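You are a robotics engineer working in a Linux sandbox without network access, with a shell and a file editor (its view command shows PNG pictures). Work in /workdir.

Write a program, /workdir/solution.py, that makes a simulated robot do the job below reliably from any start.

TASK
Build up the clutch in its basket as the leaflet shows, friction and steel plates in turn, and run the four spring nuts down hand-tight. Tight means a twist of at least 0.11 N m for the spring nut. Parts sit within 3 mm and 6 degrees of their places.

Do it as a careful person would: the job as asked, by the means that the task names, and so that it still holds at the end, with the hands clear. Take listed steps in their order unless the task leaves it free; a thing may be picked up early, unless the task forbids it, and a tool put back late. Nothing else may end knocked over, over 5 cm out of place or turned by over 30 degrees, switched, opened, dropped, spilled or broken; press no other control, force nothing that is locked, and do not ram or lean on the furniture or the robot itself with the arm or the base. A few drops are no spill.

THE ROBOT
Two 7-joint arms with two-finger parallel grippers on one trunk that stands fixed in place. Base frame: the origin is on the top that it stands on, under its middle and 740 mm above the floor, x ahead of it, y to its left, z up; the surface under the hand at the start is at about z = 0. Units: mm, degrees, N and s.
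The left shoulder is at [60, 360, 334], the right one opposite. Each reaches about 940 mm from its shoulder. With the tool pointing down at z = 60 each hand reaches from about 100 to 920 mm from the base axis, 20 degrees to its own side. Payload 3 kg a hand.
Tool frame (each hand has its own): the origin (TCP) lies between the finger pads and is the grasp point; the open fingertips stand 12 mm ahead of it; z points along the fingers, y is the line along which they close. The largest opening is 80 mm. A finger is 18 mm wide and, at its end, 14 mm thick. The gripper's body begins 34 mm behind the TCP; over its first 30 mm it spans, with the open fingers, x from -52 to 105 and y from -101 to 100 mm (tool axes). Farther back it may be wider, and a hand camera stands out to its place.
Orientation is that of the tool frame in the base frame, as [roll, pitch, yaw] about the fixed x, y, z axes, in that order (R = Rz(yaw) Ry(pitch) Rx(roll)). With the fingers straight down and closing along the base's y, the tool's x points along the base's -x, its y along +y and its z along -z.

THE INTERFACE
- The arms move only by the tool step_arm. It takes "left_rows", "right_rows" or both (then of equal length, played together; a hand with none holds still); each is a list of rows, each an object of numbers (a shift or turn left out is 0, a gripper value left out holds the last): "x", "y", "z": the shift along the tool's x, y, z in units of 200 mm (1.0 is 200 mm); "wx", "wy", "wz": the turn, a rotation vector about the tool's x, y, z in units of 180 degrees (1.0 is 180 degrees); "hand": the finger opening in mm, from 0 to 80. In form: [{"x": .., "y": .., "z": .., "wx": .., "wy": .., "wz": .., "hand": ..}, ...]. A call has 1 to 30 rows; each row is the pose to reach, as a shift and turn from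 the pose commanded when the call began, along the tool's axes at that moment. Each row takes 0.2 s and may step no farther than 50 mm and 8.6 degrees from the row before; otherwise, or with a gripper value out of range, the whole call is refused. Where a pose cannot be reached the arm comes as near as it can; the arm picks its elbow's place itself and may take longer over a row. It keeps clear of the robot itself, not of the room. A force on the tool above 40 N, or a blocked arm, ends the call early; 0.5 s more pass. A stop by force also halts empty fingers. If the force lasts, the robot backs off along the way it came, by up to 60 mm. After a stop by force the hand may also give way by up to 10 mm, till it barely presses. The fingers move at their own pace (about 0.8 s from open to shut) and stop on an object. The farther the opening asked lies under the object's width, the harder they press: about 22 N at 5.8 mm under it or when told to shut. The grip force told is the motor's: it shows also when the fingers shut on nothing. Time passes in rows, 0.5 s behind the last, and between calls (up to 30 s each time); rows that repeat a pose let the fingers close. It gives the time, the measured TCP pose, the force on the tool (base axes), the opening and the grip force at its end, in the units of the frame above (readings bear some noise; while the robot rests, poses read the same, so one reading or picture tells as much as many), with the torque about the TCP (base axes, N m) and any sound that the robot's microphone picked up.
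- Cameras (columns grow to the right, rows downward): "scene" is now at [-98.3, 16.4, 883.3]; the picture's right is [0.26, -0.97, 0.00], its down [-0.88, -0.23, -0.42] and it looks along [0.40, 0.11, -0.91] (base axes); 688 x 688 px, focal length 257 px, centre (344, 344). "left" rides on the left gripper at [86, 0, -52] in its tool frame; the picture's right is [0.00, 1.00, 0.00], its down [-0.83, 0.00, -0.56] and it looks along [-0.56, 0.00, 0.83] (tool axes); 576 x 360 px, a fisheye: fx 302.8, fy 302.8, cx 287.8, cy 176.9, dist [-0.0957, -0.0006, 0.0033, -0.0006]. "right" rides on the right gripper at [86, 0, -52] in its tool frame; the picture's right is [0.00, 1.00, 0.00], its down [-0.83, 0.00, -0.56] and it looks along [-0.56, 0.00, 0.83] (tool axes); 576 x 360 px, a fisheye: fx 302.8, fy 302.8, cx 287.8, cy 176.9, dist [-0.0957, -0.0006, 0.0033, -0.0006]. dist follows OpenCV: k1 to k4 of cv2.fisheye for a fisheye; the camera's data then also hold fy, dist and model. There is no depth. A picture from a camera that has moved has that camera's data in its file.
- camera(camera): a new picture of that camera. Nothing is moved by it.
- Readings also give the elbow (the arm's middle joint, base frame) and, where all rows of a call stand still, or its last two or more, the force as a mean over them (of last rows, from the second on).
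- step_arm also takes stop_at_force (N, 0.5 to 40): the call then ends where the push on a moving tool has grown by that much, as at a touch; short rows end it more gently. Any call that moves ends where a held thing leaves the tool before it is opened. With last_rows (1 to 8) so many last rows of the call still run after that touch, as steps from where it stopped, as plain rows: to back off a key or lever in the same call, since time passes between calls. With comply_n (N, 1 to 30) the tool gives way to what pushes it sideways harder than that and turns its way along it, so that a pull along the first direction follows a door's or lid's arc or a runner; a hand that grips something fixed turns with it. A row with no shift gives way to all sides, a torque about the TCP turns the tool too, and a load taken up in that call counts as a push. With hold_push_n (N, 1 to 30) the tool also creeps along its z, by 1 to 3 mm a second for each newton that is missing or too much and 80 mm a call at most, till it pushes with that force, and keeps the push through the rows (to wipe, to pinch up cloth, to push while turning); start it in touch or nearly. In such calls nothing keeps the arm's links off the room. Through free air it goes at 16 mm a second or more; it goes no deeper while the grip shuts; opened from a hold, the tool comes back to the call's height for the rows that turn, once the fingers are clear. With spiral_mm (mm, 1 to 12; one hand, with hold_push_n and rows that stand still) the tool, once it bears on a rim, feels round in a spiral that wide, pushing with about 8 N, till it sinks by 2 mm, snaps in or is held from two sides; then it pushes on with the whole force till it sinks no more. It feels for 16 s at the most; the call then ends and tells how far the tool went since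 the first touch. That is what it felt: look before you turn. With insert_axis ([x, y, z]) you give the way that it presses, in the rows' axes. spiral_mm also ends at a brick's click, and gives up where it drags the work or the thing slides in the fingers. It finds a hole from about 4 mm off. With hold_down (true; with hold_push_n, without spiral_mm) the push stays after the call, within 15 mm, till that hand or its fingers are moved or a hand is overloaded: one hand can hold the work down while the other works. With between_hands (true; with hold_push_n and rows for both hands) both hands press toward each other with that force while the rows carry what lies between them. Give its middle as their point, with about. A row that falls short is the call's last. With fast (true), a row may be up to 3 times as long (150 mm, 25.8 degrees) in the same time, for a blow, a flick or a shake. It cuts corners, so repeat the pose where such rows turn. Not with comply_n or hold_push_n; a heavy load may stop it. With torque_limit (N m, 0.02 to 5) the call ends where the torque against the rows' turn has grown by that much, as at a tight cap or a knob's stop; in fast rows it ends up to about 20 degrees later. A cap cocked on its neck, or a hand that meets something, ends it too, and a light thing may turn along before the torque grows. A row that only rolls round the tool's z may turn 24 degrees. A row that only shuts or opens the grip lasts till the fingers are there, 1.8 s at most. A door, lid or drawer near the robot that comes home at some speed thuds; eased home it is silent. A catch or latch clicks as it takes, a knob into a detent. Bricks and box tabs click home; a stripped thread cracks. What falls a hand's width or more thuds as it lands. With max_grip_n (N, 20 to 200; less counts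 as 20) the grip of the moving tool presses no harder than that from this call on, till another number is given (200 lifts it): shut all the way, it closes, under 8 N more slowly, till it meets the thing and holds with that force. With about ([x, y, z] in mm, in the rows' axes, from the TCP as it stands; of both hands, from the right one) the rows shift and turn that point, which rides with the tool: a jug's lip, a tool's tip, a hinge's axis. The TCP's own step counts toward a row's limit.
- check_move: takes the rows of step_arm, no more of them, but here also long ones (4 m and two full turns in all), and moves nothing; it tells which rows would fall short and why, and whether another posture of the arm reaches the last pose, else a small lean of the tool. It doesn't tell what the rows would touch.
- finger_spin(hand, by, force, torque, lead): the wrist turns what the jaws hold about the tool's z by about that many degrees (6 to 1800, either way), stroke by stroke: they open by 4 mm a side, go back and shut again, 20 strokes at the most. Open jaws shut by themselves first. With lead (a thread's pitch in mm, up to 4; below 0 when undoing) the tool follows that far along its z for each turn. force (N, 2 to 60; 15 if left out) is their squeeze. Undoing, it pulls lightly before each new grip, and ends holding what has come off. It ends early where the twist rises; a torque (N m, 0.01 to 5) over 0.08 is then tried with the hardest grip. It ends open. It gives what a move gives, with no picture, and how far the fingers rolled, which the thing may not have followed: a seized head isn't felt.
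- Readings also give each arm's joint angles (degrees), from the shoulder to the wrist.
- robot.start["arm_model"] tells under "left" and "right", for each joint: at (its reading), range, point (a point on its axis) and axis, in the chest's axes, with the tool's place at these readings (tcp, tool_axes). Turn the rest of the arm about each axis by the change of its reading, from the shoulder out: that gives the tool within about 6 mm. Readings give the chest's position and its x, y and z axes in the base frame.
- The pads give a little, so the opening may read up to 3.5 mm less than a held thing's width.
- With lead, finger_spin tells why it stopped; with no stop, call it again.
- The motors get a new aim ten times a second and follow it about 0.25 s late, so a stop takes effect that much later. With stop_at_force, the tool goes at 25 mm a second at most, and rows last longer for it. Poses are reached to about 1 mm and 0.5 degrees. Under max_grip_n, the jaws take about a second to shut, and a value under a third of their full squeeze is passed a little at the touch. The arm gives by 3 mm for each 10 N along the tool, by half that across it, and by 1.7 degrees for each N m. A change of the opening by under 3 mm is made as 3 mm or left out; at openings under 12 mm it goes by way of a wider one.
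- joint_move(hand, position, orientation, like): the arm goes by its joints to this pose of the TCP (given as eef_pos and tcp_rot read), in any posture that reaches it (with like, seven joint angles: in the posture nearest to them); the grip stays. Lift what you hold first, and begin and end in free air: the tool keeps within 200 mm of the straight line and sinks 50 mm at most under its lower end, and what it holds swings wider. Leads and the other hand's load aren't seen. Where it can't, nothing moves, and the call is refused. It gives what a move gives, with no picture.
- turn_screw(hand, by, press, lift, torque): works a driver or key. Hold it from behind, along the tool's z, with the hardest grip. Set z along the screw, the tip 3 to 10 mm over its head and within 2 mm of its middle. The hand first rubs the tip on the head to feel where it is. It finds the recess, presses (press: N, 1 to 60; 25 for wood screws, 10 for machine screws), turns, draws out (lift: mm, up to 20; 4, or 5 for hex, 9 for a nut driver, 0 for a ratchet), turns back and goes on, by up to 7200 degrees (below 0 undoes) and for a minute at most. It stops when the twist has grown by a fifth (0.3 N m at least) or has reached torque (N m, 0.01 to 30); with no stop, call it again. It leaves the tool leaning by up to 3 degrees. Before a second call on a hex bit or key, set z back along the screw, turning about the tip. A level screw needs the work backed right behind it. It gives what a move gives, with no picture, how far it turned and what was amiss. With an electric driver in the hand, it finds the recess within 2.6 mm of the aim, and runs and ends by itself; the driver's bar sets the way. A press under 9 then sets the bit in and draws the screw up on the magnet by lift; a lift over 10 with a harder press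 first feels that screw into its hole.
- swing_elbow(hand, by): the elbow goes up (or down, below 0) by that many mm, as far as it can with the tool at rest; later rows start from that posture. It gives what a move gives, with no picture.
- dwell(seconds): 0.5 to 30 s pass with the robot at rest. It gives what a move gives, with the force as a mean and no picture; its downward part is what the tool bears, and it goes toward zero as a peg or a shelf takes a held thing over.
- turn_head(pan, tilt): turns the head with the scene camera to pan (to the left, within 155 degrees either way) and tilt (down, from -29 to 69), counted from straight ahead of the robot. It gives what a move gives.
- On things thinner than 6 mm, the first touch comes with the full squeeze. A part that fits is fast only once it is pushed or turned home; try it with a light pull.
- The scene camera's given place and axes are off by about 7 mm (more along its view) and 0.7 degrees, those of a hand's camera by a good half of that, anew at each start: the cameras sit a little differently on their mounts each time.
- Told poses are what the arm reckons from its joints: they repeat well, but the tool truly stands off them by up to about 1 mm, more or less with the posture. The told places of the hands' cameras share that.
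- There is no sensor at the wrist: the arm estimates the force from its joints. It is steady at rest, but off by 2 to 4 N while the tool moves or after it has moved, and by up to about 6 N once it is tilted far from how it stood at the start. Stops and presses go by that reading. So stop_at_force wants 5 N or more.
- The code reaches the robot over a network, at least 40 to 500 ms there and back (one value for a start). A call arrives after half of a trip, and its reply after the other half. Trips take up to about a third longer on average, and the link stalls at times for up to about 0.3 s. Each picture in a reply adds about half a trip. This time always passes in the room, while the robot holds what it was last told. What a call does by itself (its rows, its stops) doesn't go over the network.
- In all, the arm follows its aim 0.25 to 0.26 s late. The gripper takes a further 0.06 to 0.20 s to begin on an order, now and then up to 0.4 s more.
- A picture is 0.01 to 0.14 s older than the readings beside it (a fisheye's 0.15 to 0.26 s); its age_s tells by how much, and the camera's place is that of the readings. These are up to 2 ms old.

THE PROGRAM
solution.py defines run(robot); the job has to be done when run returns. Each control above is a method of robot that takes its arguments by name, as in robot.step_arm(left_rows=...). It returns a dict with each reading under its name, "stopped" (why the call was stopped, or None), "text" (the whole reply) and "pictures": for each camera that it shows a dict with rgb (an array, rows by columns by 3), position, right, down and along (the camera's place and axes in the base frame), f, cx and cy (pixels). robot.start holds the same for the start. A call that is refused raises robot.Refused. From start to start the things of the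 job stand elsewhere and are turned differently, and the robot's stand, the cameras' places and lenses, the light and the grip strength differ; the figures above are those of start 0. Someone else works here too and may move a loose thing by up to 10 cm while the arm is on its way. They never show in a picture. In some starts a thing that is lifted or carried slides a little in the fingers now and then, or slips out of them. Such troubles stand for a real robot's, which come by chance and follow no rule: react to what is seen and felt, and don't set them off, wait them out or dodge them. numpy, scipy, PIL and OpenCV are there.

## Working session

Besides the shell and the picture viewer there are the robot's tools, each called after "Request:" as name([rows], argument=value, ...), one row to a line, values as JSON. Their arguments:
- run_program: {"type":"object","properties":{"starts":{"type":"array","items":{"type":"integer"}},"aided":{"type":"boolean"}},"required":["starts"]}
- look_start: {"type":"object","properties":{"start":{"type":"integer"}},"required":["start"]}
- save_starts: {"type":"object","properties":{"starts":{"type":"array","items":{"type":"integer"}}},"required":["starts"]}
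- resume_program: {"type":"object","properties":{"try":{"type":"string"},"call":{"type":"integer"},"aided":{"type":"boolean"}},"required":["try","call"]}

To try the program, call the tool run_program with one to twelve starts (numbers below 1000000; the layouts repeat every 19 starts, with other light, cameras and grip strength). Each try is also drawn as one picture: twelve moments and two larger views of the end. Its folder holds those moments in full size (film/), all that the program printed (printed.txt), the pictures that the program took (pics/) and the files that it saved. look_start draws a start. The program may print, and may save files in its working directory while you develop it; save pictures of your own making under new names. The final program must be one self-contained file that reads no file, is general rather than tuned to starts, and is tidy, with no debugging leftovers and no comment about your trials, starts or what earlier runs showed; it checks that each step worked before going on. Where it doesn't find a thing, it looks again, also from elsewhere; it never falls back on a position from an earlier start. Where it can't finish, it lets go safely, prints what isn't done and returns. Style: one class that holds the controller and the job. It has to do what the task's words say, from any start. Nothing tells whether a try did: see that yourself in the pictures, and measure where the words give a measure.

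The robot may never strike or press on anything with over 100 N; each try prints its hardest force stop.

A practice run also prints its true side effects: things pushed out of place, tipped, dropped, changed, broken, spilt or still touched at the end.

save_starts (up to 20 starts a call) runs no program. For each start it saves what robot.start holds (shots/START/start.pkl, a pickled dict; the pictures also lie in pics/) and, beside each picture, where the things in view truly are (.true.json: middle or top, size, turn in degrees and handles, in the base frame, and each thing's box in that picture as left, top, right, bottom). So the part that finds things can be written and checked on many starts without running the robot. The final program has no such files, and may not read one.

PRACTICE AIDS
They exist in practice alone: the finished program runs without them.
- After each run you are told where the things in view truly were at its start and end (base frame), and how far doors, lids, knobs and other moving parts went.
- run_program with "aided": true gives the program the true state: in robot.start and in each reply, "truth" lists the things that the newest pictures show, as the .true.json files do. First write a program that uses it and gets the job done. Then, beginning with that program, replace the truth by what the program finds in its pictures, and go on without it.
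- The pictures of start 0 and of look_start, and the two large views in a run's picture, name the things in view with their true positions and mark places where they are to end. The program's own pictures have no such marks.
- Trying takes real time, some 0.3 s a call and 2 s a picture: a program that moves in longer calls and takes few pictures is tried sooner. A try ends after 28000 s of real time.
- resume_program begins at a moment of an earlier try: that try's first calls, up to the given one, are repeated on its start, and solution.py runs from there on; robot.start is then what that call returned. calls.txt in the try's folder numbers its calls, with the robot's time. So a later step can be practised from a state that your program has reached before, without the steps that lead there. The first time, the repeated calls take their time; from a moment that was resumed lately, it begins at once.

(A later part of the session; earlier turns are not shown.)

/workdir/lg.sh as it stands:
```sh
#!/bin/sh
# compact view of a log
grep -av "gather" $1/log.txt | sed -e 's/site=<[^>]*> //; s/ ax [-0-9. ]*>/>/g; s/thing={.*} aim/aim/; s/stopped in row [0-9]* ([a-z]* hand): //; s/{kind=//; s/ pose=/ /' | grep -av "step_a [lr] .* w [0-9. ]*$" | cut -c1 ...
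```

```bash
cd /workdir; sed -n 1,260p src/f_work.py
```

```text
    def survey(self):
        """Finds the basket, sets up both cameras on it and lists the loose parts."""
        views = [self.look_from('right', lookout) for lookout in LOOKOUTS['right']]
        basket = self.find_basket(views[::-1][:2])
        for lookout in MORE_LOOKOUTS['right']:
            if basket is None:
                basket = self.find_basket([self.look_from('right', lookout)])
        if basket is None:
            raise RuntimeError('the basket is not to be found')
        self.set_site(basket)
        views += self.calibrate('right')[:1]
        views += [self.look_from('left', lookout) for lookout in LOOKOUTS['left']] + self.calibrate('left')[:1]
        for view in views:
            view.eye = inverse(view.told @ self.mount[view.hand])
            self.notice(view)
        for kind in ('hub', 'pressure plate'):
            self.search(kind)

    def search(self, kind, near=None):
        """Looks round, beginning near a given pose, until a loose part of this kind is known."""
        lookouts = [(hand, lookout) for hand in PARKS for lookout in LOOKOUTS[hand] + MORE_LOOKOUTS[hand]]
        if near is None:
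            near = self.last_seen.get(kind, self.site @ pose(y=250 if PARTS[kind].radius > 50 else -300))
        lookouts.sort(key=lambda at: apart(self.from_around(at[0], *at[1]) @ CAMERA, near)
                      + 150 * (at[0] in self.parked))
        for hand, lookout in lookouts:
            if any(thing.kind == kind for thing in self.loose):
                break
            self.notice(self.look_from(hand, lookout))
        return [thing for thing in self.loose if thing.kind == kind]

    # ------------------------------------------------------------ planning

    def strain(self, hand, T):
        """A rough cost of a pose for the arm; infinite where it is plainly out of reach."""
        fingers, turn = T[:3, 2], self.around(hand, T)[3]
        to_shoulder = self.base[hand] - T[:3, 3] + 207 * fingers
        aside = to_shoulder - (to_shoulder @ fingers) * fingers
        to_shoulder -= 88 * aside / np.linalg.norm(aside)
        stretch, level = np.linalg.norm(to_shoulder), np.hypot(*to_shoulder[:2])
        gap = min(np.linalg.norm(carry(T, point) - [*base[:2], FOOT_HEIGHT]) - distance
                  for point, distance in KEEP_OFF for base in self.base.values())
        if not (215 < stretch < 700 and -105 < turn < 195 and gap > -8):
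            return np.inf
        forearm = np.arctan2(to_shoulder[2], level) + np.arccos((stretch ** 2 + 47600) / (786 * stretch))
        wrist = 78 + np.degrees(np.arcsin(fingers[:2] @ to_shoulder[:2] / level) - forearm)
        if wrist < -10:
            return np.inf
        return (12 * ((turn - 35) / 120) ** 2 + 0.4 * max(260 - stretch, stretch - 640, 0) + max(18 - wrist, 0)
                + 1.5 * max(12 - gap, 0) + 14 * (hand == 'left'))

    def grasp(self, thing, yaw, pitch, heights):
        """One way to take a thing, or None where the hand has no room."""
        part, grip, (x, y, z) = PARTS[thing.kind], GRIPS[thing.kind], thing.pose[:3, 3]
        width, tips, slack = grip.width, grip.tips, grip.slack
        askew = 0.4 * abs(wrap(yaw - facing(thing.pose), 90)) * lying(thing.pose)
        if lean(thing.pose) > 45 and abs(pose(rz=yaw)[:3, 1] @ thing.pose[:3, 2]) < 0.7:
            T, slack = tool(x, y, z, yaw, pitch) @ pose(z=-10.3), 2.0
        else:
            if lying(thing.pose):
                width, tips, slack = part.height, 3.0, 7.0
            corner = 8.6 * np.cos(np.radians(pitch)) + 9 * abs(np.sin(np.radians(pitch)))
            T = tool(x, y, foot(part, thing.pose) + tips + corner, yaw, pitch) @ pose(z=8.6 - TIP)
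        opening = width + askew + grip.opening - grip.width
        body = np.vstack([hand_points(width), hand_points(opening)[len(PALM):]])
        lift = max(0.5 - room_behind(heights[0], T, body), 0)
        if lift > slack:
            return None
        T = nudged(T, 0, 0, lift)
        tight = sum(room_behind(wider, T, body) < 0 for wider in heights[1:])
        return Record(pose=T, yaw=yaw, pitch=pitch, width=width + askew / 2, play=3 + askew / 2, opening=min(opening, 80),
                      body=body, cost=0.4 * abs(pitch) + 3 * lift + 12 * tight + 8 * askew)

    def grasps(self, thing, heights):
        """The ways in which either hand may take a thing, the best first."""
        part, found = PARTS[thing.kind], []
        if lying(thing.pose):
            yaws = facing(thing.pose) + np.add.outer(range(0, 360, 90), (0, -22, 22)).ravel()
        else:
            yaws = facing(thing.pose) + GRIPS[thing.kind].turn + np.arange(0, 360, part.period or 15)
        steepest = 60 if part.radius < 15 else 40 if part.height > 15 else 0
        for yaw, pitch in product(yaws, [pitch for pitch in PITCHES if abs(pitch) <= steepest]):
            take = self.grasp(thing, yaw, pitch, heights)
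            for hand in PARKS if take else ():
                again = sum(miss.hand == hand and apart(miss.pose, take.pose) < 15 and abs(wrap(miss.yaw - yaw)) < 25
                            and abs(miss.pitch - pitch) < 12 for miss in self.misses)
                cost = take.cost + 40 * again + self.strain(hand, take.pose)
                found.append(Record(**{**vars(take), 'cost': cost}, hand=hand, thing=thing))
        return sorted((take for take in found if take.cost < np.inf), key=lambda take: take.cost)

    def support(self, step):
        """The fitted part that locates a step's part."""
        return [thing for thing in self.fitted if thing.kind == step.on][-1]

    def seat(self, step, support):
        """A step's part in its place, given the pose of the part that locates it."""
        x, y, _ = carry(pose(*support[:2, 3], rz=heading(support)), [*step.place, 0])
        return pose(x, y, step.foot + PARTS[step.kind].height / 2, rz=heading(support))

    def hand_at(self, step, support, held, yaw):
        """The hand's pose, turned near yaw, that sets the held part in its place."""
        part, seat = PARTS[step.kind], self.seat(step, support)
        lying = tool(0, 0, 0, yaw) @ held
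        twist = heading(lying) - heading(seat)
        return seat @ pose(rz=twist - (wrap(twist, part.period) if part.period else 0)) @ inverse(held)

    def way_in(self, step, take, held):
        """The hand's pose with the part in its place, for a part held upright from above."""
        if take.pitch or lean(take.pose @ held) > 10 or step.kind == 'nut' and take.hand == 'left':
            return None
        support = self.seen_site[take.hand] @ self.support(step).pose
        goals = [self.hand_at(step, support, held, heading(self.site) + GRIPS[step.kind].turn + yaw)
                 for yaw in range(0, 360, 90)]
        goal = min(goals, key=lambda T: self.strain(take.hand, T))
        return goal if self.strain(take.hand, goal) < np.inf else None

    def spare_places(self, thing):
        """The nearest free places from which the right hand could take a thing from above."""
        part, turn, found = PARTS[thing.kind], heading(self.site) + GRIPS[thing.kind].turn, []
        for x, y, z in carry(self.site, SMALL_PLACES if part.radius < 40 else LARGE_PLACES):
            there = pose(x, y, z)
            if (min(self.strain('right', tool(x, y, z + 30, turn + yaw)) for yaw in range(0, 360, 90)) < 10
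                    and height_at(self.floor, circle(x, y, max(part.radius + 2, 16))).max() < z + 1
                    and all(apart(t.pose, there) > (30 if t is thing else PARTS[t.kind].radius + max(part.radius + 12, 34))
                            for t in self.loose)):
                found.append(there)
        return sorted(found, key=lambda there: apart(there, thing.pose))[:6]

    def way_down(self, take, held, heights, places, stand):
        """The hand's pose that sets a part down at one of the places, standing or lying."""
        kind, part, best, least = take.thing.kind, PARTS[take.thing.kind], None, np.inf
        for pitch in PITCHES:
            tilt = lean(tool(0, 0, 0, 0, pitch) @ held)
            off = abs(tilt - 90) if not stand else min(tilt, 180 - tilt) if kind == 'spring' else tilt
            if off > (11 if part.radius < 10 else 5):
                continue
            for place, yaw in product(places, range(0, 360, 30 if part.radius < 30 else 15)):
                P = tool(0, 0, 0, yaw, pitch) @ held
                T = tool(*place[:3, 3] - [*P[:2, 3], foot(part, P)], yaw, pitch)
                outward = P[:3, 2] @ pose(rz=self.around('right', T)[1])[:3, 0]
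                cost = (self.strain(take.hand, T) + 0.3 * abs(pitch) + 2 * off + 0.04 * apart(T, take.pose)
                        + (0 if stand else 40 * (1 - (abs(outward) if kind == 'spring' else outward)))
                        + (abs(wrap(heading(P) - heading(self.site), part.period)) if part.period else 0))
                lift = max(1 - room_behind(heights, T, take.body), 0) if cost < least else np.inf
                if lift < 3 and cost + 8 * lift < least:
                    best, least = nudged(T, 0, 0, lift), cost + 8 * lift
        return best

    def maps(self, *ignore):
        heights = self.heights(*ignore)
        return [widened(heights, margin) for margin in (1, 3, 5)]

    def plan(self, things, step=None):
        """How to fit one of the things at once, else how to set it down better; None if none can be taken."""
        options = []
        for thing in things:
            heights, places = self.maps(thing), self.spare_places(thing)
            options += [(take, heights[2], places) for take in self.grasps(thing, heights)]
        options.sort(key=lambda option: option[0].cost)
        for aim in ('fit', 'stand', 'lay')[step is None:]:
            refused = []
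            for take, heights, places in options:
                if sum(other.thing is take.thing and other.hand == take.hand for other in refused) > 15:
                    continue
                held, above = inverse(take.pose) @ take.thing.pose, backed(take.pose, LOOK_HEIGHT)
                goal = (self.way_in(step, take, held) if aim == 'fit'
                        else self.way_down(take, held, heights, places, aim == 'stand'))
                if goal is not None:
                    if self.can_reach(take.hand, above, take.pose, above, nudged(goal, 0, 0, 50), goal):
                        return Record(**vars(take), aim=aim, goal=goal)
                    refused.append(take)
        return None

    def plan_clearing(self, things):
        """How to take away the neighbour that is most in the way of the things."""
        def hindrance(other):
            return (sum(len(self.grasps(t, self.maps(t, other))) - count for t, count in zip(things, counts) if t is not other)
                    - min(apart(t.pose, other.pose) for t in things if t is not other) / 200)

        counts = [len(self.grasps(thing, self.maps(thing))) for thing in things]
        others = [t for t in self.loose if any(0 < apart(t.pose, wanted.pose) < 140 for wanted in things)]
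        return next(filter(None, (self.plan([other]) for other in sorted(others, key=hindrance, reverse=True))), None)

    # ------------------------------------------------------------ handling

    def lower(self, hand, *goals, pace=2, force=6):
        """Feels down to the last of the poses; tells how far above it the hand has come to rest."""
        self.move(hand, *goals, pace=pace, stop_at_force=force)
        return self.told(hand)[2, 3] - goals[-1][2, 3]

    def holding(self, hand, play=3):
        return abs(self.width(hand) - self.load.width) < play

    def let_go(self, hand, rise=LOOK_HEIGHT):
        self.set_fingers(hand, self.load.opening)
        self.load = None
        self.move(hand, backed(self.aim[hand], 12), backed(self.aim[hand], rise), pace=12, rest=1)

    def keeps_hold(self, hand):
        """Whether the load is still in the hand; if it has slipped out, looks for it below."""
        if self.load is not None and not self.holding(hand):
            self.last_seen[self.load.kind] = self.told(hand)
            self.load.opening = 80
            self.let_go(hand, max(150 - self.aim[hand][2, 3], 12))
            self.notice(self.look(hand))
        return self.load is not None

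    def bring(self, hand, goal):
        """Carries the load to a pose, at the second go from a fresh posture; tells whether it has arrived."""
        for _ in range(2):
            arrived = self.travel(hand, goal)
            if not self.keeps_hold(hand) or arrived:
                return self.load is not None
            self.park(hand)
            if not self.keeps_hold(hand):
                break
        return False

    def pick(self, plan):
        """Looks at the planned thing from close by and lifts it; tells whether the hand holds it."""
        hand, thing, expected = plan.hand, plan.thing, plan.thing.pose
        self.last_seen[thing.kind] = expected
        self.misses.append(plan)
        if not self.travel(hand, backed(plan.pose, LOOK_HEIGHT), min(plan.opening + abs(plan.pitch) / 2, 80)):
            return False
        far = self.look(hand)
        self.notice(far, thing)
        if not any(t is thing for t in self.loose):
            return False
        period = (180 if thing.kind == 'spring' else 360) if lying(expected) else PARTS[thing.kind].period
        turn = wrap(facing(thing.pose) - facing(expected), period) if period else 0
        if apart(thing.pose, expected) > 12 or abs(turn) > 20 or abs(lean(thing.pose) - lean(expected)) > 45:
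            self.misses.pop()
            return False
        take = self.grasp(thing, plan.yaw + turn, plan.pitch, self.maps(thing))
        if take is None:
            return False
        self.move(hand, backed(take.pose, 30), opening=take.opening, pace=12, rest=1)
        self.forget(thing)
        if not self.grip(hand, thing, take, far):
            self.notice(self.look(hand))
            return False
        self.misses.pop()
        self.move(hand, backed(take.pose, 30), pace=12)
        return self.keeps_hold(hand)

    def grip(self, hand, thing, take, far):
        """Goes down round a thing and grips it; if that fails, goes up again empty."""
        if self.lower(hand, take.pose, pace=4) > 1.6:
            self.move(hand, backed(take.pose, LOOK_HEIGHT), pace=12, rest=1)
            return False
        self.set_fingers(hand, 0 if take.opening > take.width else take.width + 9)
        self.load = Record(kind=thing.kind, width=take.width, opening=take.opening, pose=take.pose, hand=hand)
        if not self.holding(hand, take.play):
            self.let_go(hand)
            return False
        self.load.width = self.width(hand)
        self.load.held = self.measure_hold(far, self.look(hand), PARTS[thing.kind], thing.pose)
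        return True
```

```bash
cd /workdir; sed -n 260,500p src/f_work.py; cat devrun.py
```

```text
    def measure_hold(self, far, near, part, seen):
        """The part's pose in the hand, from the pictures before and after gripping; the fingers have centred it."""
        hand = self.told(near.hand)
        held = inverse(hand) @ seen
        centring = pose(y=-held[1, 3])

        def before(x):
            return hand @ nudged(held, *x[:6])

        def after(x):
            return nudged(centring @ held, x[0] + x[6], x[7], x[2], x[3], x[4], x[5] + x[8])

        x, _ = fit([(far, part, lambda x: far.eye @ before(x), ()), (near, part, lambda x: near.eye @ hand @ after(x), ())],
                   (1.5, 1.5, 0.7, 0.4, 0.4, 1.5, 0.2 + 0.5 * (part.radius > 30), 0.5, 2))
        return after(x)

    def has_slid(self, view):
        """Whether the picture shows that the load has slid down or twisted in the fingers; if so, books its new hold."""
        part, hand = PARTS[self.load.kind], self.told(view.hand)
        tries = [match(view, part, nudged(hand @ self.load.held, rz=twist), 1.5, np.arange(-14, 1))
                 for twist in ((-6, -3, 0, 3, 6) if part.period else (0,))]
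        share, T = refine(view, part, max(tries, key=lambda found: found[0])[1], (0.7, 0.7, 1.5, 2.5, 2.5, 2), 3.5)
        slid = share > refine(view, part, hand @ self.load.held, HOLD_SPREAD, 3.5)[0] + 0.08
        if slid:
            self.load.held = inverse(hand) @ T
        return slid

    def set_down(self, hand, goal):
        """Carries the load to a free place and leaves it there."""
        kind = self.load.kind
        if not self.bring(hand, backed(goal, 20)):
            return
        gap = self.lower(hand, nudged(goal, 0, 0, -0.5))
        if not self.keeps_hold(hand) or gap > 2 and not self.state['stopped']:
            return
        thing = Record(kind=kind, pose=self.told(hand) @ self.load.held, share=0, range=0)
        thing.votes = np.array([0.15 * (way[:3, 2] @ thing.pose[:3, 2] > 0.9) for way in ways(kind)])
        self.load.opening += 8 * (PARTS[kind].radius < 10)
        self.let_go(hand)
        self.last_seen[kind] = thing.pose
        self.loose.append(thing)
        self.notice(self.look(hand), thing)

    def sight_assembly(self, view, kind, placed, spread):
        """Fits one part and the assembly to a picture; brings the assembly up to date, gives the part's share and pose."""
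        site = self.seen_site[view.hand]
        guides = [thing for thing in self.fitted if any(thing.kind == step.on for step in STEPS)]
        solids = [(PARTS[t.kind], view.eye @ site @ t.pose, t) for t in self.fitted] + [(PARTS[kind], view.eye @ placed, None)]

        def shifted(x):
            return nudged(site, *x[6:9], 0, 0, x[9])

        def moved(x, i):
            return nudged(guides[i].pose, *x[10 + 3 * i:12 + 3 * i], 0, 0, 0, x[12 + 3 * i])

        def sight(kind, thing, where):
            return view, PARTS[kind], lambda x: view.eye @ where(x), [(p, T) for p, T, t in solids if t is not thing]

        sights = [sight(kind, None, lambda x: nudged(placed, *x[:6]))]
        sights += [sight(t.kind, t, lambda x, i=i: shifted(x) @ moved(x, i)) for i, t in enumerate(guides)]
        x, shares = fit(sights, [*spread, 1.5, 1.5, 0.4, 0.7] + [0.01] * 3 + [0.2, 0.2, 0.5] * (len(guides) - 1), 3.5)
        self.seen_site[view.hand] = shifted(x)
        for i, thing in enumerate(guides):
            thing.pose = moved(x, i)
        return Record(pose=nudged(placed, *x[:6]), share=shares[0], shares=shares)

    def insert(self, hand, step, goal):
        """Brings the load over its place, lines it up by eye and feels it in; tells whether it is down."""
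        yaw, hover = heading(goal), step.entry + 4 - step.foot
        if not self.bring(hand, nudged(goal, 0, 0, ARRIVAL - step.foot)):
            return False
        for _ in range(3):
            self.move(hand, nudged(goal, 0, 0, hover), pace=5, stop_at_force=6, rest=1)
            if not self.keeps_hold(hand):
                return False
            view = self.look(hand)
            if self.has_slid(view) and step.kind == 'nut':
                break
            seen = self.sight_assembly(view, step.kind, self.told(hand) @ self.load.held, HOLD_SPREAD)
            self.load.held = inverse(self.told(hand)) @ seen.pose
            goal = self.hand_at(step, self.seen_site[hand] @ self.support(step).pose, self.load.held, yaw)
            # Where the fingertips would come down on the assembly, they stop short and the part drops the rest.
            rest = max(step.ledge + TIP + 1.5 - goal[2, 3], THREAD_LENGTH * (step.kind == 'nut'), 0)
            push = 2.5 * (rest == 0 or step.kind == 'nut')
            bottom = nudged(goal, 0, 0, rest - push)
            gap = self.lower(hand, nudged(goal, 0, 0, hover - 1.5), bottom, force=8) - push
            if gap > 1.8 and self.holding(hand):
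                gap = self.lower(hand, bottom, pace=1, force=13) - push
            if gap > 1.8 and self.holding(hand):
                self.obey(hand, self.robot.step_arm(**self.rows(hand, [self.aim[hand]] * 3), hold_push_n=8, spiral_mm=2.5))
                gap = self.told(hand)[2, 3] - goal[2, 3] - rest
            if gap <= 1.8:
                if gap < -0.8 and not push:
                    self.rise(hand, 1.3)
                return True
        self.move(hand, nudged(goal, 0, 0, ARRIVAL - step.foot), pace=8)
        return False

    def tighten(self, hand):
        """Runs the nut down till it resists twice, then pulls it up with the hardest grip; tells whether it resisted."""
        for _ in range(8):
            self.obey(hand, self.robot.finger_spin(hand=hand, by=720, torque=NUT_TORQUE, lead=THREAD_PITCH))
            if self.state['stopped'] and self.state['fingers rolled'] < 100:
                self.obey(hand, self.robot.finger_spin(hand=hand, by=150, force=60, torque=2 * NUT_TORQUE))
                return True
        return False

    def sits(self, view, step):
        """Whether the picture shows the step's part in its place; if so, books it as fitted."""
        seat = self.seat(step, self.seen_site[view.hand] @ self.support(step).pose)
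        seen = self.sight_assembly(view, step.kind, seat, (0.8, 0.8, 1.5, 1.5, 1.5, 2))
        there, seat = inverse(self.seen_site[view.hand]) @ seen.pose, self.seat(step, self.support(step).pose)
        high, least = there[2, 3] - seat[2, 3], -1.1 if PARTS[step.kind].radius > 55 else -2
        if seen.share < 0.27 or apart(there, seat) > 2.5 or lean(there) > 4.5 or not least < high < 1.8:
            return False
        self.fitted.append(Record(kind=step.kind, pose=pose(*there[:2, 3], seat[2, 3], rz=heading(there))))
        return True

    def perched(self, view, step):
        """The step's part, if the picture shows it caught above its place (a nut: anywhere on its stud)."""
        part, site, least = PARTS[step.kind], self.seen_site[view.hand], -2 if step.kind == 'nut' else 1.5
        seat = self.seat(step, site @ self.support(step).pose)
        heights = np.arange(least, step.entry + 4 - step.foot, 2)
        tries = sorted((match(view, part, seat @ way, 6, heights) for way in ways(step.kind) if lean(way) < 1),
                       key=lambda found: -found[0])
        others = [(PARTS[t.kind], site @ t.pose) for t in self.fitted]
        share, T = max((refine(view, part, T, (1.5, 1.5, 2, 5, 5, 4), 4, others) for _, T in tries[:3]),
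                       key=lambda found: found[0])
        high = T[2, 3] - seat[2, 3]
        return Record(kind=step.kind, pose=T, share=share, high=high) if share > 0.3 and high > least else None

    def settle(self, hand, step, goal):
        """Lays the open fingertips on a caught plate and twists it to and fro till it drops."""
        top = nudged(goal, 0, 0, step.foot + PARTS[step.kind].height + TIP - goal[2, 3])
        self.move(hand, nudged(top, 0, 0, 30), opening=80, pace=10, rest=1)
        self.lower(hand, top)
        for turn in (12, -24, 12):
            path = line([self.aim[hand], nudged(self.aim[hand], 0, 0, 0, 0, 0, turn)], 1)
            self.obey(hand, self.robot.step_arm(**self.rows(hand, path + path[-1:] * 3), hold_push_n=6))
        self.move(hand, nudged(top, 0, 0, 30), pace=8)

    def take_again(self, hand, step, goal, thing, view):
        """Grips a part that is caught above its place as it was held before, tilted with it."""
        part, grip = PARTS[step.kind], GRIPS[step.kind]
        level = pose(*thing.pose[:3, 3], rz=heading(thing.pose))
        twist = wrap(heading(level) + grip.turn - heading(goal), part.period) if part.period and grip.turn else 0
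        height = level[2, 3] - part.height / 2 + grip.tips + grip.slack / 2 + TIP
        take = Record(pose=thing.pose @ inverse(level) @ tool(*level[:2, 3], height, heading(goal) + twist),
                      width=grip.width, play=3, opening=grip.opening)
        self.move(hand, nudged(take.pose, 0, 0, 20), opening=take.opening, pace=10, rest=1)
        return height - TIP > step.ledge and self.grip(hand, thing, take, view)

    def install(self, hand, step, goal):
        """Fits the load and makes sure of it; a part that is caught on the way in, or has slipped, is helped on."""
        on_thread = False
        for _ in range(4):
            firm = step.kind != 'nut'
            if self.load is not None and (on_thread or self.insert(hand, step, goal)):
                firm = firm or self.tighten(hand)
                self.let_go(hand, max(135 - self.aim[hand][2, 3], 30))
            if self.load is not None:
                return
            for height, turn in ((135, 0), (150, 35), (150, -35)):
                self.travel(hand, nudged(goal, 0, 0, max(height - goal[2, 3], 30), 0, 0, turn))
                view = self.look(hand)
                if firm and self.sits(view, step):
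                    return
                self.notice(view)
                thing = self.perched(view, step)
                if thing is not None:
                    break
            else:
                return
            on_thread = step.kind == 'nut' and thing.high < THREAD_LENGTH + 1.5
            if not self.take_again(hand, step, goal, thing, view) and step.kind in RINGS:
                self.settle(hand, step, goal)
        raise RuntimeError(f'the {step.kind} will not go into its place')

    # ------------------------------------------------------------ the job

    def work_on(self, step):
        """One go at a step: fits its part, or at least brings that nearer."""
        things = self.search(step.kind)
        if not things:
            raise RuntimeError(f'no {step.kind} is to be found')
        plan = self.plan(things, step) or self.plan_clearing(things)
        if plan is None:
            raise RuntimeError(f'no {step.kind} can be taken')
        if not self.pick(plan):
            return
        if plan.aim == 'fit':
            self.install(plan.hand, step, plan.goal)
        else:
            self.set_down(plan.hand, plan.goal)
        if self.keeps_hold(plan.hand):
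            self.set_down(plan.hand, self.load.pose)
        if self.load is not None:
            raise RuntimeError(f'the {self.load.kind} cannot be put down')

    def build(self):
        if self.site is None:
            self.survey()
        while len(self.fitted) <= len(STEPS):
            done = len(self.fitted)
            for _ in range(16):
                if len(self.fitted) == done:
                    self.work_on(STEPS[done - 1])
            if len(self.fitted) == done:
                raise RuntimeError(f'the {STEPS[done - 1].kind} could not be fitted')

    def run(self):
        try:
            self.build()
            print('The clutch is built up and its nuts are tight.')
        except (RuntimeError, self.robot.Refused) as trouble:
            print(f'Not finished: {trouble}. Still to fit:', ', '.join(s.kind for s in STEPS[max(len(self.fitted) - 1, 0):]))
        if self.load is not None:
            hand = self.load.hand
            self.lower(hand, nudged(self.aim[hand], 0, 0, TIP - self.aim[hand][2, 3]), pace=4)
            self.let_go(hand)
        for hand in PARKS:
            self.park(hand)


def run(robot):
    ClutchJob(robot).run()
"""Development wrapper: traces the job into log.txt, pickles its state, resumes from a pickle."""
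import sys,os,pickle,time,traceback,resource,json
sys.path.insert(0,'/workdir')
import numpy as np
import clutch
from clutch import *
cv2.setNumThreads(1)
np.set_printoptions(precision=2,suppress=True,linewidth=220)
LOG=None
def log(*a): print(*a,file=LOG,flush=True)
NAMES={'thrust washer':'washer','clutch hub':'hub','lifter plate':'lifter','clutch spring':'spring','release bearing':'bearing','push pin':'pin','spring nut':'nut'}
def short(v):
    if isinstance(v,np.ndarray) and v.shape==(4,4):
        if v[2,2]<-0.3 and abs(v[2,1])<0.3: return '<%.1f %.1f %.1f yaw %.1f tilt %.1f>'%(*v[:3,3],heading(v),180-lean(v))
        return '<%.2f %.2f %.2f yaw %.1f lean %.1f ax %.2f %.2f>'%(*v[:3,3],heading(v),lean(v),*v[:2,2])
    if isinstance(v,Record):
        if hasattr(v,'rgb'): return 'view%s'%getattr(v,'n','')
        if hasattr(v,'slabs'): return 'part'
        return '{'+' '.join('%s=%s'%(k,short(x)) for k,x in vars(v).items() if k not in('body','votes','place','entry','on','play','opening','yaw'))+'}'
    if isinstance(v,(list,tuple)): return '['+', '.join(map(short,v))+']' if len(v)<7 else '[..%d]'%len(v)
    if isinstance(v,np.ndarray) and v.size>20: return 'array'
    if isinstance(v,(float,np.floating)): return '%.2f'%v
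    return str(v)
class Spy:
    def __init__(s,robot,n=0): s.r=robot; s.start=robot.start; s.Refused=robot.Refused; s.n=n; s.truth=[]; s.t=0
    def __getattr__(s,name):
        def call(**kw):
            s.n+=1
            try: r=getattr(s.r,name)(**kw)
            except s.Refused as e: log('   #%d'%s.n,name,'REFUSED',e); raise
            s.t=r.get('time_s',s.t)
            if r.get('truth'): s.truth=r['truth']
            h='left' if 'left_rows' in kw or kw.get('hand')=='left' else 'right'
            extra={k:v for k,v in r.items() if not k.startswith(('left_','right_','chest','head','text','time','pict','stopped','truth')) and 'joints allow' not in k and k!='stops so far'}
            if name=='check_move':
                if 'every row' not in r['text']: log('   #%d check'%s.n,str(extra)[:330])
            elif name=='finger_spin': log('   #%d t%.0f'%(s.n,s.t),'spin',r[h+'_eef_pos'],r[h+'_tcp_rot'],'F',r[h+'_contact_force'],'M',r[h+'_wrist_torque'],'w',r[h+'_grip_width'],r['stopped'],extra)
            elif name!='camera' and (r['stopped'] or extra or name!='step_arm' or len(kw)>1 or (len(kw[h+'_rows'])==1 and 'hand' in kw[h+'_rows'][0])):
                log('   #%d t%.0f'%(s.n,s.t),name[:6],h[0],r[h+'_eef_pos'],'F',r[h+'_contact_force'],'M',r[h+'_wrist_torque'],'w',r[h+'_grip_width'],r[h+'_grip_force'],('aim '+short(s.job.aim[h])) if 0 else '',str(r['stopped'] or '').replace('the force on the tool changed by as much as was asked; the commanded pose now lies on the row\'s line, as far along as the tool got','FORCE')[:260],str(extra)[:300] if extra else '')
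            return r
        return call
class Dev(ClutchJob):
    def look(s,hand):
        v=super().look(hand); v.n=s.robot.n
        pickle.dump(dict(n=v.n,hand=hand,eye=v.eye,width=s.width(hand),tool=s.told(hand),mount=numbers(s.mount[hand]),position=v.position,truth=s.robot.truth,load=s.load and Record(**{k:x for k,x in vars(s.load).items() if k!='body'}),fitted=s.fitted,site=s.seen_site.get(hand),loose=s.loose),open('looks.pkl','ab'))
        return v
    def truth(s,kind,T):
        c=[t for t in s.robot.truth if NAMES.get(t['name'],t['name'])==kind]
        if c: t=min(c,key=lambda t:np.linalg.norm(t['centre']-T[:3,3])); log('      truth',kind,t['centre'],t['yaw'],t['tilt'])
    def work_on(s,step):
        pickle.dump({k:v for k,v in vars(s).items() if k not in('robot','state','floor')},open('job_%d.pkl'%s.robot.n,'wb'))
        log('== step',len(s.fitted),step.kind,'call',s.robot.n,'t %.0f cpu %.0f'%(s.robot.t,time.process_time()))
        if len(s.fitted)>s.stop_after: raise RuntimeError('dev stop')
        return super().work_on(step)
    def notice(s,view,wanted=None):
        old=list(s.loose); super().notice(view,wanted)
        for t in s.loose:
            if t is wanted or not any(t is o for o in old): log('   seen' if t is wanted else '   new',short(view),short(t))
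        for o in old:
            if not any(t is o for t in s.loose): log('   gone',short(view),short(o))
        if wanted: s.truth(wanted.kind,wanted.pose)
    def sight_assembly(s,view,kind,placed,*a,**k):
        r=super().sight_assembly(view,kind,placed,*a,**k); S=s.seen_site[view.hand]
        log('   sight',short(view),'moved',np.round(numbers(inverse(pose(*placed[:3,3]))@r.pose@inverse(placed)@pose(*placed[:3,3])),1),short(r.pose),r.shares,'site %.1f %.1f %.1f %.1f'%(*S[:3,3],heading(S)),*['%s %.1f %.1f %.1f'%(t.kind,*t.pose[:2,3],wrap(heading(t.pose),90)) for t in s.fitted if t.kind in('hub','lifter')]); s.truth(kind,r.pose); return r
    def park(s,hand):
        if hand not in s.parked: log('   park',hand,np.round(s.state[hand+'_joint angles']))
        super().park(hand)
def traced(name):
    f=getattr(Dev,name)
    def g(s,*a,**k):
        r=f(s,*a,**k); log('  ',name,' '.join(short(x) for x in a if isinstance(x,str)),'->',short(r)); return r
    setattr(Dev,name,g)
for n in 'plan plan_clearing has_slid pick measure_hold insert solve_mount find_basket lower tighten sits perched take_again settle'.split():
    if hasattr(Dev,n): traced(n)
def run(robot,resume=None,stop_after=99,hook=None):
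    global LOG
    LOG=open('log.txt','w')
    j=Dev(Spy(robot,int(resume.split('_')[-1][:-4]) if resume else 0)) if not resume or 'arm_model' in robot.start else None
    if resume:
        j=Dev.__new__(Dev); vars(j).update(pickle.load(open('/workdir/runs/'+resume,'rb'))); j.robot=Spy(robot,int(resume.split('_')[-1][:-4])); j.floor=np.zeros(MAP_SIZE,np.float32)
        keep=j.fitted,j.seen_site; j.set_site(j.site); j.fitted,j.seen_site=keep
        j.state=robot.start if 'left_eef_pos' in robot.start else j.robot.dwell(seconds=0.5)
    j.stop_after=stop_after
    try: (hook or Dev.run)(j)
    except Exception: log(traceback.format_exc()); print(traceback.format_exc()[-700:])
    if getattr(j.robot,'truth',None): log('END',[(t['name'],t['centre'],t['yaw'],t['tilt']) for t in j.robot.truth])
    print('fitted',len(j.fitted)-1,'calls',j.robot.n,'t %.0f cpu %.0f mem %d'%(j.robot.t,time.process_time(),resource.getrusage(0).ru_maxrss/1024))
```

```bash
cd /workdir; sh lg.sh runs/027_start34 230 > /tmp/l34.txt; grep -n "== step 14" /tmp/l34.txt | head; awk '/== step 14/{f=1} f' /tmp/l34.txt | head -70
```

```text
280:== step 14 nut call 320 t 613 cpu 37
== step 14 nut call 320 t 613 cpu 37
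   plan  -> {pose=<267.8 -107.5 28.0 yaw 89.7 tilt 0.0> pitch=0 width=16.00 cost=18.69 hand=right aim=fit goal=<300.4 148.6 114.0 yaw 134.7 tilt 0.4>}
   seen view323 nut <268.53 -107.86 15.97 yaw -0.1 lean 0.2> share=0.63 range=136.21}
      truth nut [54.0, -236.0, 8.0] -89.0 0
   lower right -> -0.05
   measure_hold  -> <-0.7 0.7 12.5 yaw 89.7 tilt 0.7>
   pick  -> True
   has_slid  -> False
   sight view331 moved [ 0.2  0.2  0.1  0.1  0.1 -0. ] <299.31 149.57 116.58 yaw 45.0 lean 1.1> [0.35 0.57 0.53 0.57] site 281.9 130.1 0.1 -0.2 hub -0.0 0.2 -0.4 lifter 0.1 0.6 -0.4
      truth nut [54.0, -236.0, 8.0] -89.0 0
   lower right -> 0.96
   insert right -> True
   #333 t672 spin [301.5, 147.7, 117.7] [-179.7, 0.4, 134.0] F [1.5, 1.1, -0.8] M [-0.1, 0.25, -0.11] w 25.2 None {'fingers rolled': 720.0, 'strokes': 5}
   #334 t721 spin [302.3, 147.2, 115.6] [-179.2, 0.0, 133.6] F [1.9, 2.0, 0.5] M [-0.18, 0.15, 0.09] w 25.2 None {'fingers rolled': 720.0, 'strokes': 5}
   #335 t770 spin [302.5, 146.8, 114.3] [-178.8, -0.5, 133.3] F [4.6, 1.1, 0.2] M [-0.04, 0.51, -0.1] w 25.2 None {'fingers rolled': 720.0, 'strokes': 5}
   #336 t828 spin [302.0, 146.4, 113.8] [179.4, -0.1, -90.2] F [2.4, 1.7, -1.9] M [-0.22, 0.33, -0.02] w 25.2 the twist at the wrist rose to the torque asked for {'fingers rolled': 385.0, 'strokes': 7}
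   #337 t877 spin [301.9, 147.7, 114.3] [179.8, 1.0, -23.8] F [0.6, 1.4, -1.0] M [-0.17, 0.21, -0.02] w 24.8 the twist at the wrist rose to the torque asked for {'fingers rolled': 206.0, 'strokes': 7}
   #338 t928 spin [302.0, 147.2, 114.8] [179.1, 0.1, -94.4] F [1.4, 0.2, -0.2] M [0.12, 0.16, -0.05] w 25.0 the twist at the wrist rose to the torque asked for {'fingers rolled': 405.0, 'strokes': 7}
   #339 t959 spin [302.1, 147.2, 114.6] [179.8, -0.9, 171.9] F [2.6, -1.0, -1.8] M [0.18, 0.44, -0.13] w 25.2 the twist at the wrist rose to the torque asked for {'fingers rolled': 198.0, 'strokes': 5}
   #340 t999 spin [302.4, 147.1, 113.8] [-179.7, 0.8, -5.4] F [2.7, 1.4, 1.3] M [0.0, 0.23, -0.23] w 25.2 the twist at the wrist rose to the torque asked for {'fingers rolled': 208.0, 'strokes': 4}
   tighten right -> False
   perched  -> nut <302.61 146.67 103.51 yaw -1.0 lean 3.8> share=0.37 high=1.41}
   lower right -> -0.03
   measure_hold  -> <-0.4 0.7 13.7 yaw 135.6 tilt 0.2>
   take_again right -> True
   #349 t1065 spin [300.9, 147.2, 117.6] [-179.5, -4.3, -9.5] F [0.7, 1.5, -0.4] M [-0.07, 0.19, -0.15] w 25.0 the twist at the wrist rose to the torque asked for {'fingers rolled': 564.0, 'strokes': 7}
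   #350 t1138 spin [299.8, 146.1, 120.0] [179.8, -3.8, -5.8] F [1.9, 0.0, 0.5] M [0.13, 0.34, 0.06] w 24.8 the twist at the wrist rose to the torque asked for {'fingers rolled': 534.0, 'strokes': 10}
   #351 t1162 spin [301.3, 145.7, 119.7] [-176.7, -1.5, -77.3] F [1.4, 0.2, 0.5] M [0.0, 0.24, 0.0] w 24.5 the twist at the wrist rose to the torque asked for {'fingers rolled': 100.0, 'strokes': 3}
   #352 t1198 spin [301.4, 147.6, 119.7] [-177.1, -1.1, -77.2] F [0.5, 0.8, 0.4] M [-0.02, 0.26, -0.14] w 24.5 the twist at the wrist rose to the torque asked for {'fingers rolled': 210.0, 'strokes': 4}
   #353 t1232 spin [301.5, 148.0, 119.5] [-177.4, -1.3, -78.4] F [2.0, 0.8, -0.3] M [0.11, 0.25, -0.06] w 24.5 the twist at the wrist rose to the torque asked for {'fingers rolled': 206.0, 'strokes': 4}
   #354 t1292 spin [300.7, 146.6, 119.4] [178.9, -2.4, 11.1] F [2.6, 1.5, 0.7] M [0.01, 0.36, -0.2] w 24.5 the twist at the wrist rose to the torque asked for {'fingers rolled': 445.0, 'strokes': 7}
   #355 t1354 spin [301.0, 147.7, 119.4] [-179.1, -1.7, -42.1] F [1.5, -0.4, 0.9] M [0.04, 0.3, -0.06] w 24.5 the twist at the wrist rose to the torque asked for {'fingers rolled': 627.0, 'strokes': 7}
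   #356 t1391 spin [302.0, 146.9, 119.2] [-178.2, -0.4, -82.7] F [1.5, -0.6, 0.5] M [0.17, 0.31, -0.08] w 24.5 the twist at the wrist rose to the torque asked for {'fingers rolled': 281.0, 'strokes': 5}
   tighten right -> False
   perched  -> nut <301.98 147.29 102.96 yaw -1.0 lean 3.9> share=0.36 high=0.86}
   lower right -> 0.02
   measure_hold  -> <0.2 -0.0 13.1 yaw 135.7 tilt 0.1>
   take_again right -> True
   #365 t1429 spin [300.9, 147.0, 117.0] [-176.2, -0.8, -80.7] F [2.8, 0.6, 1.0] M [-0.01, 0.27, -0.09] w 24.5 the twist at the wrist rose to the torque asked for {'fingers rolled': 215.0, 'strokes': 4}
   #366 t1479 spin [301.3, 146.3, 117.7] [-177.9, 2.5, -138.2] F [0.9, 1.3, 0.0] M [-0.01, -0.04, 0.08] w 24.8 the twist at the wrist rose to the torque asked for {'fingers rolled': 294.0, 'strokes': 7}
   #367 t1551 spin [302.0, 146.7, 118.5] [-179.2, -2.9, -20.5] F [1.5, -0.6, -1.0] M [0.15, 0.14, -0.09] w 25.0 None {'fingers rolled': 425.0, 'strokes': 9}
   #368 t1603 spin [302.6, 148.0, 118.5] [179.8, 2.9, 159.7] F [0.6, 0.0, 0.5] M [0.14, 0.12, -0.14] w 25.0 None {'fingers rolled': 720.0, 'strokes': 5}
   #369 t1675 spin [299.4, 147.2, 120.0] [-179.9, -3.0, -9.0] F [-0.7, 0.2, 0.2] M [0.08, -0.05, -0.21] w 25.0 None {'fingers rolled': 410.0, 'strokes': 8}
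   #370 t1698 spin [299.4, 147.1, 119.4] [-177.9, 1.0, -123.2] F [-1.7, -0.6, -0.1] M [0.23, 0.12, -0.07] w 24.8 the twist at the wrist rose to the torque asked for {'fingers rolled': 141.0, 'strokes': 3}
   #371 t1757 spin [302.6, 147.2, 119.8] [-179.1, 1.7, -143.8] F [1.4, -1.2, -0.5] M [0.21, 0.23, -0.15] w 24.8 the twist at the wrist rose to the torque asked for {'fingers rolled': 434.0, 'strokes': 8}
   #372 t1820 spin [302.3, 146.8, 119.6] [-179.4, 1.4, -143.0] F [0.9, -0.3, 0.1] M [0.04, 0.24, 0.13] w 25.0 None {'fingers rolled': 599.0, 'strokes': 7}
   tighten right -> False
   perched  -> nut <301.36 147.88 101.20 yaw -1.0 lean 4.2> share=0.42 high=-0.90}
   lower right -> 0.39
   measure_hold  -> <0.6 0.2 13.3 yaw 135.6 tilt 0.4>
   take_again right -> True
   #381 t1906 spin [301.7, 146.5, 116.8] [-177.0, 2.0, -99.2] F [1.2, 0.4, -2.4] M [0.21, 0.3, -0.1] w 25.0 None {'fingers rolled': 443.0, 'strokes': 9}
   #382 t1967 spin [301.4, 147.1, 117.0] [-177.8, 2.4, -100.8] F [-0.7, 0.2, -0.1] M [0.13, -0.07, -0.02] w 24.8 the twist at the wrist rose to the torque asked for {'fingers rolled': 412.0, 'strokes': 8}
   #383 t2030 spin [301.6, 146.4, 118.2] [-177.8, -2.0, -13.4] F [0.5, 0.0, -1.1] M [0.12, 0.15, -0.06] w 24.8 the twist at the wrist rose to the torque asked for {'fingers rolled': 494.0, 'strokes': 8}
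   #384 t2077 spin [301.8, 145.7, 118.0] [-178.4, 1.9, -90.2] F [-1.2, -0.2, 1.4] M [0.22, 0.08, -0.01] w 24.5 the twist at the wrist rose to the torque asked for {'fingers rolled': 435.0, 'strokes': 6}
   #385 t2138 spin [302.0, 146.3, 118.8] [-178.4, 2.4, -93.0] F [-0.5, -1.2, -0.8] M [0.24, -0.03, 0.12] w 24.5 the twist at the wrist rose to the torque asked for {'fingers rolled': 423.0, 'strokes': 8}
   #386 t2184 spin [301.0, 146.6, 118.7] [177.9, 0.3, 139.6] F [1.4, -2.5, -0.3] M [0.29, 0.27, 0.03] w 24.5 the twist at the wrist rose to the torque asked for {'fingers rolled': 484.0, 'strokes': 5}
   #387 t2235 spin [301.9, 145.7, 119.7] [-178.4, 2.0, -109.4] F [0.7, -1.5, -0.7] M [0.23, 0.22, -0.07] w 25.0 the twist at the wrist rose to the torque asked for {'fingers rolled': 369.0, 'strokes': 6}
   #388 t2270 spin [300.8, 146.7, 120.2] [-179.9, 2.5, -138.8] F [0.6, -1.2, 0.0] M [0.24, 0.3, 0.12] w 24.5 the twist at the wrist rose to the torque asked for {'fingers rolled': 247.0, 'strokes': 4}
   tighten right -> False
   perched  -> nut <301.20 147.69 102.32 yaw -0.3 lean 4.1> share=0.42 high=0.22}
   lower right -> -0.33
   measure_hold  -> <0.2 0.2 12.8 yaw 135.0 tilt 0.4>
   take_again right -> True
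   #397 t2284 step_a r [300.5, 147.2, 115.5] F [1.9, -2.8, 1.0] M [0.45, 0.3, -0.03] w 14.8 30.3  FORCE 
   lower right -> 103.50
   park right [ 56.  15.  10. 128.  -9.  35. -63.]
   #401 t2294 joint_ r [449.5, -449.8, 349.8] F [0.4, -1.7, 0.5] M [0.14, 0.2, 0.01] w 28.8 0.0   
END [('thrust washer', [282.0, 129.0, 45.0], -91.0, 0), ('clutch hub', [282.0, 130.0, 76.0], -91.0, 0), ('friction plate', [282.0, 130.0, 56.0], -89.0, 0), ('steel plate', [282.0, 130.0, 54.0], -89.0, 0), ('friction plate', [282.0
```

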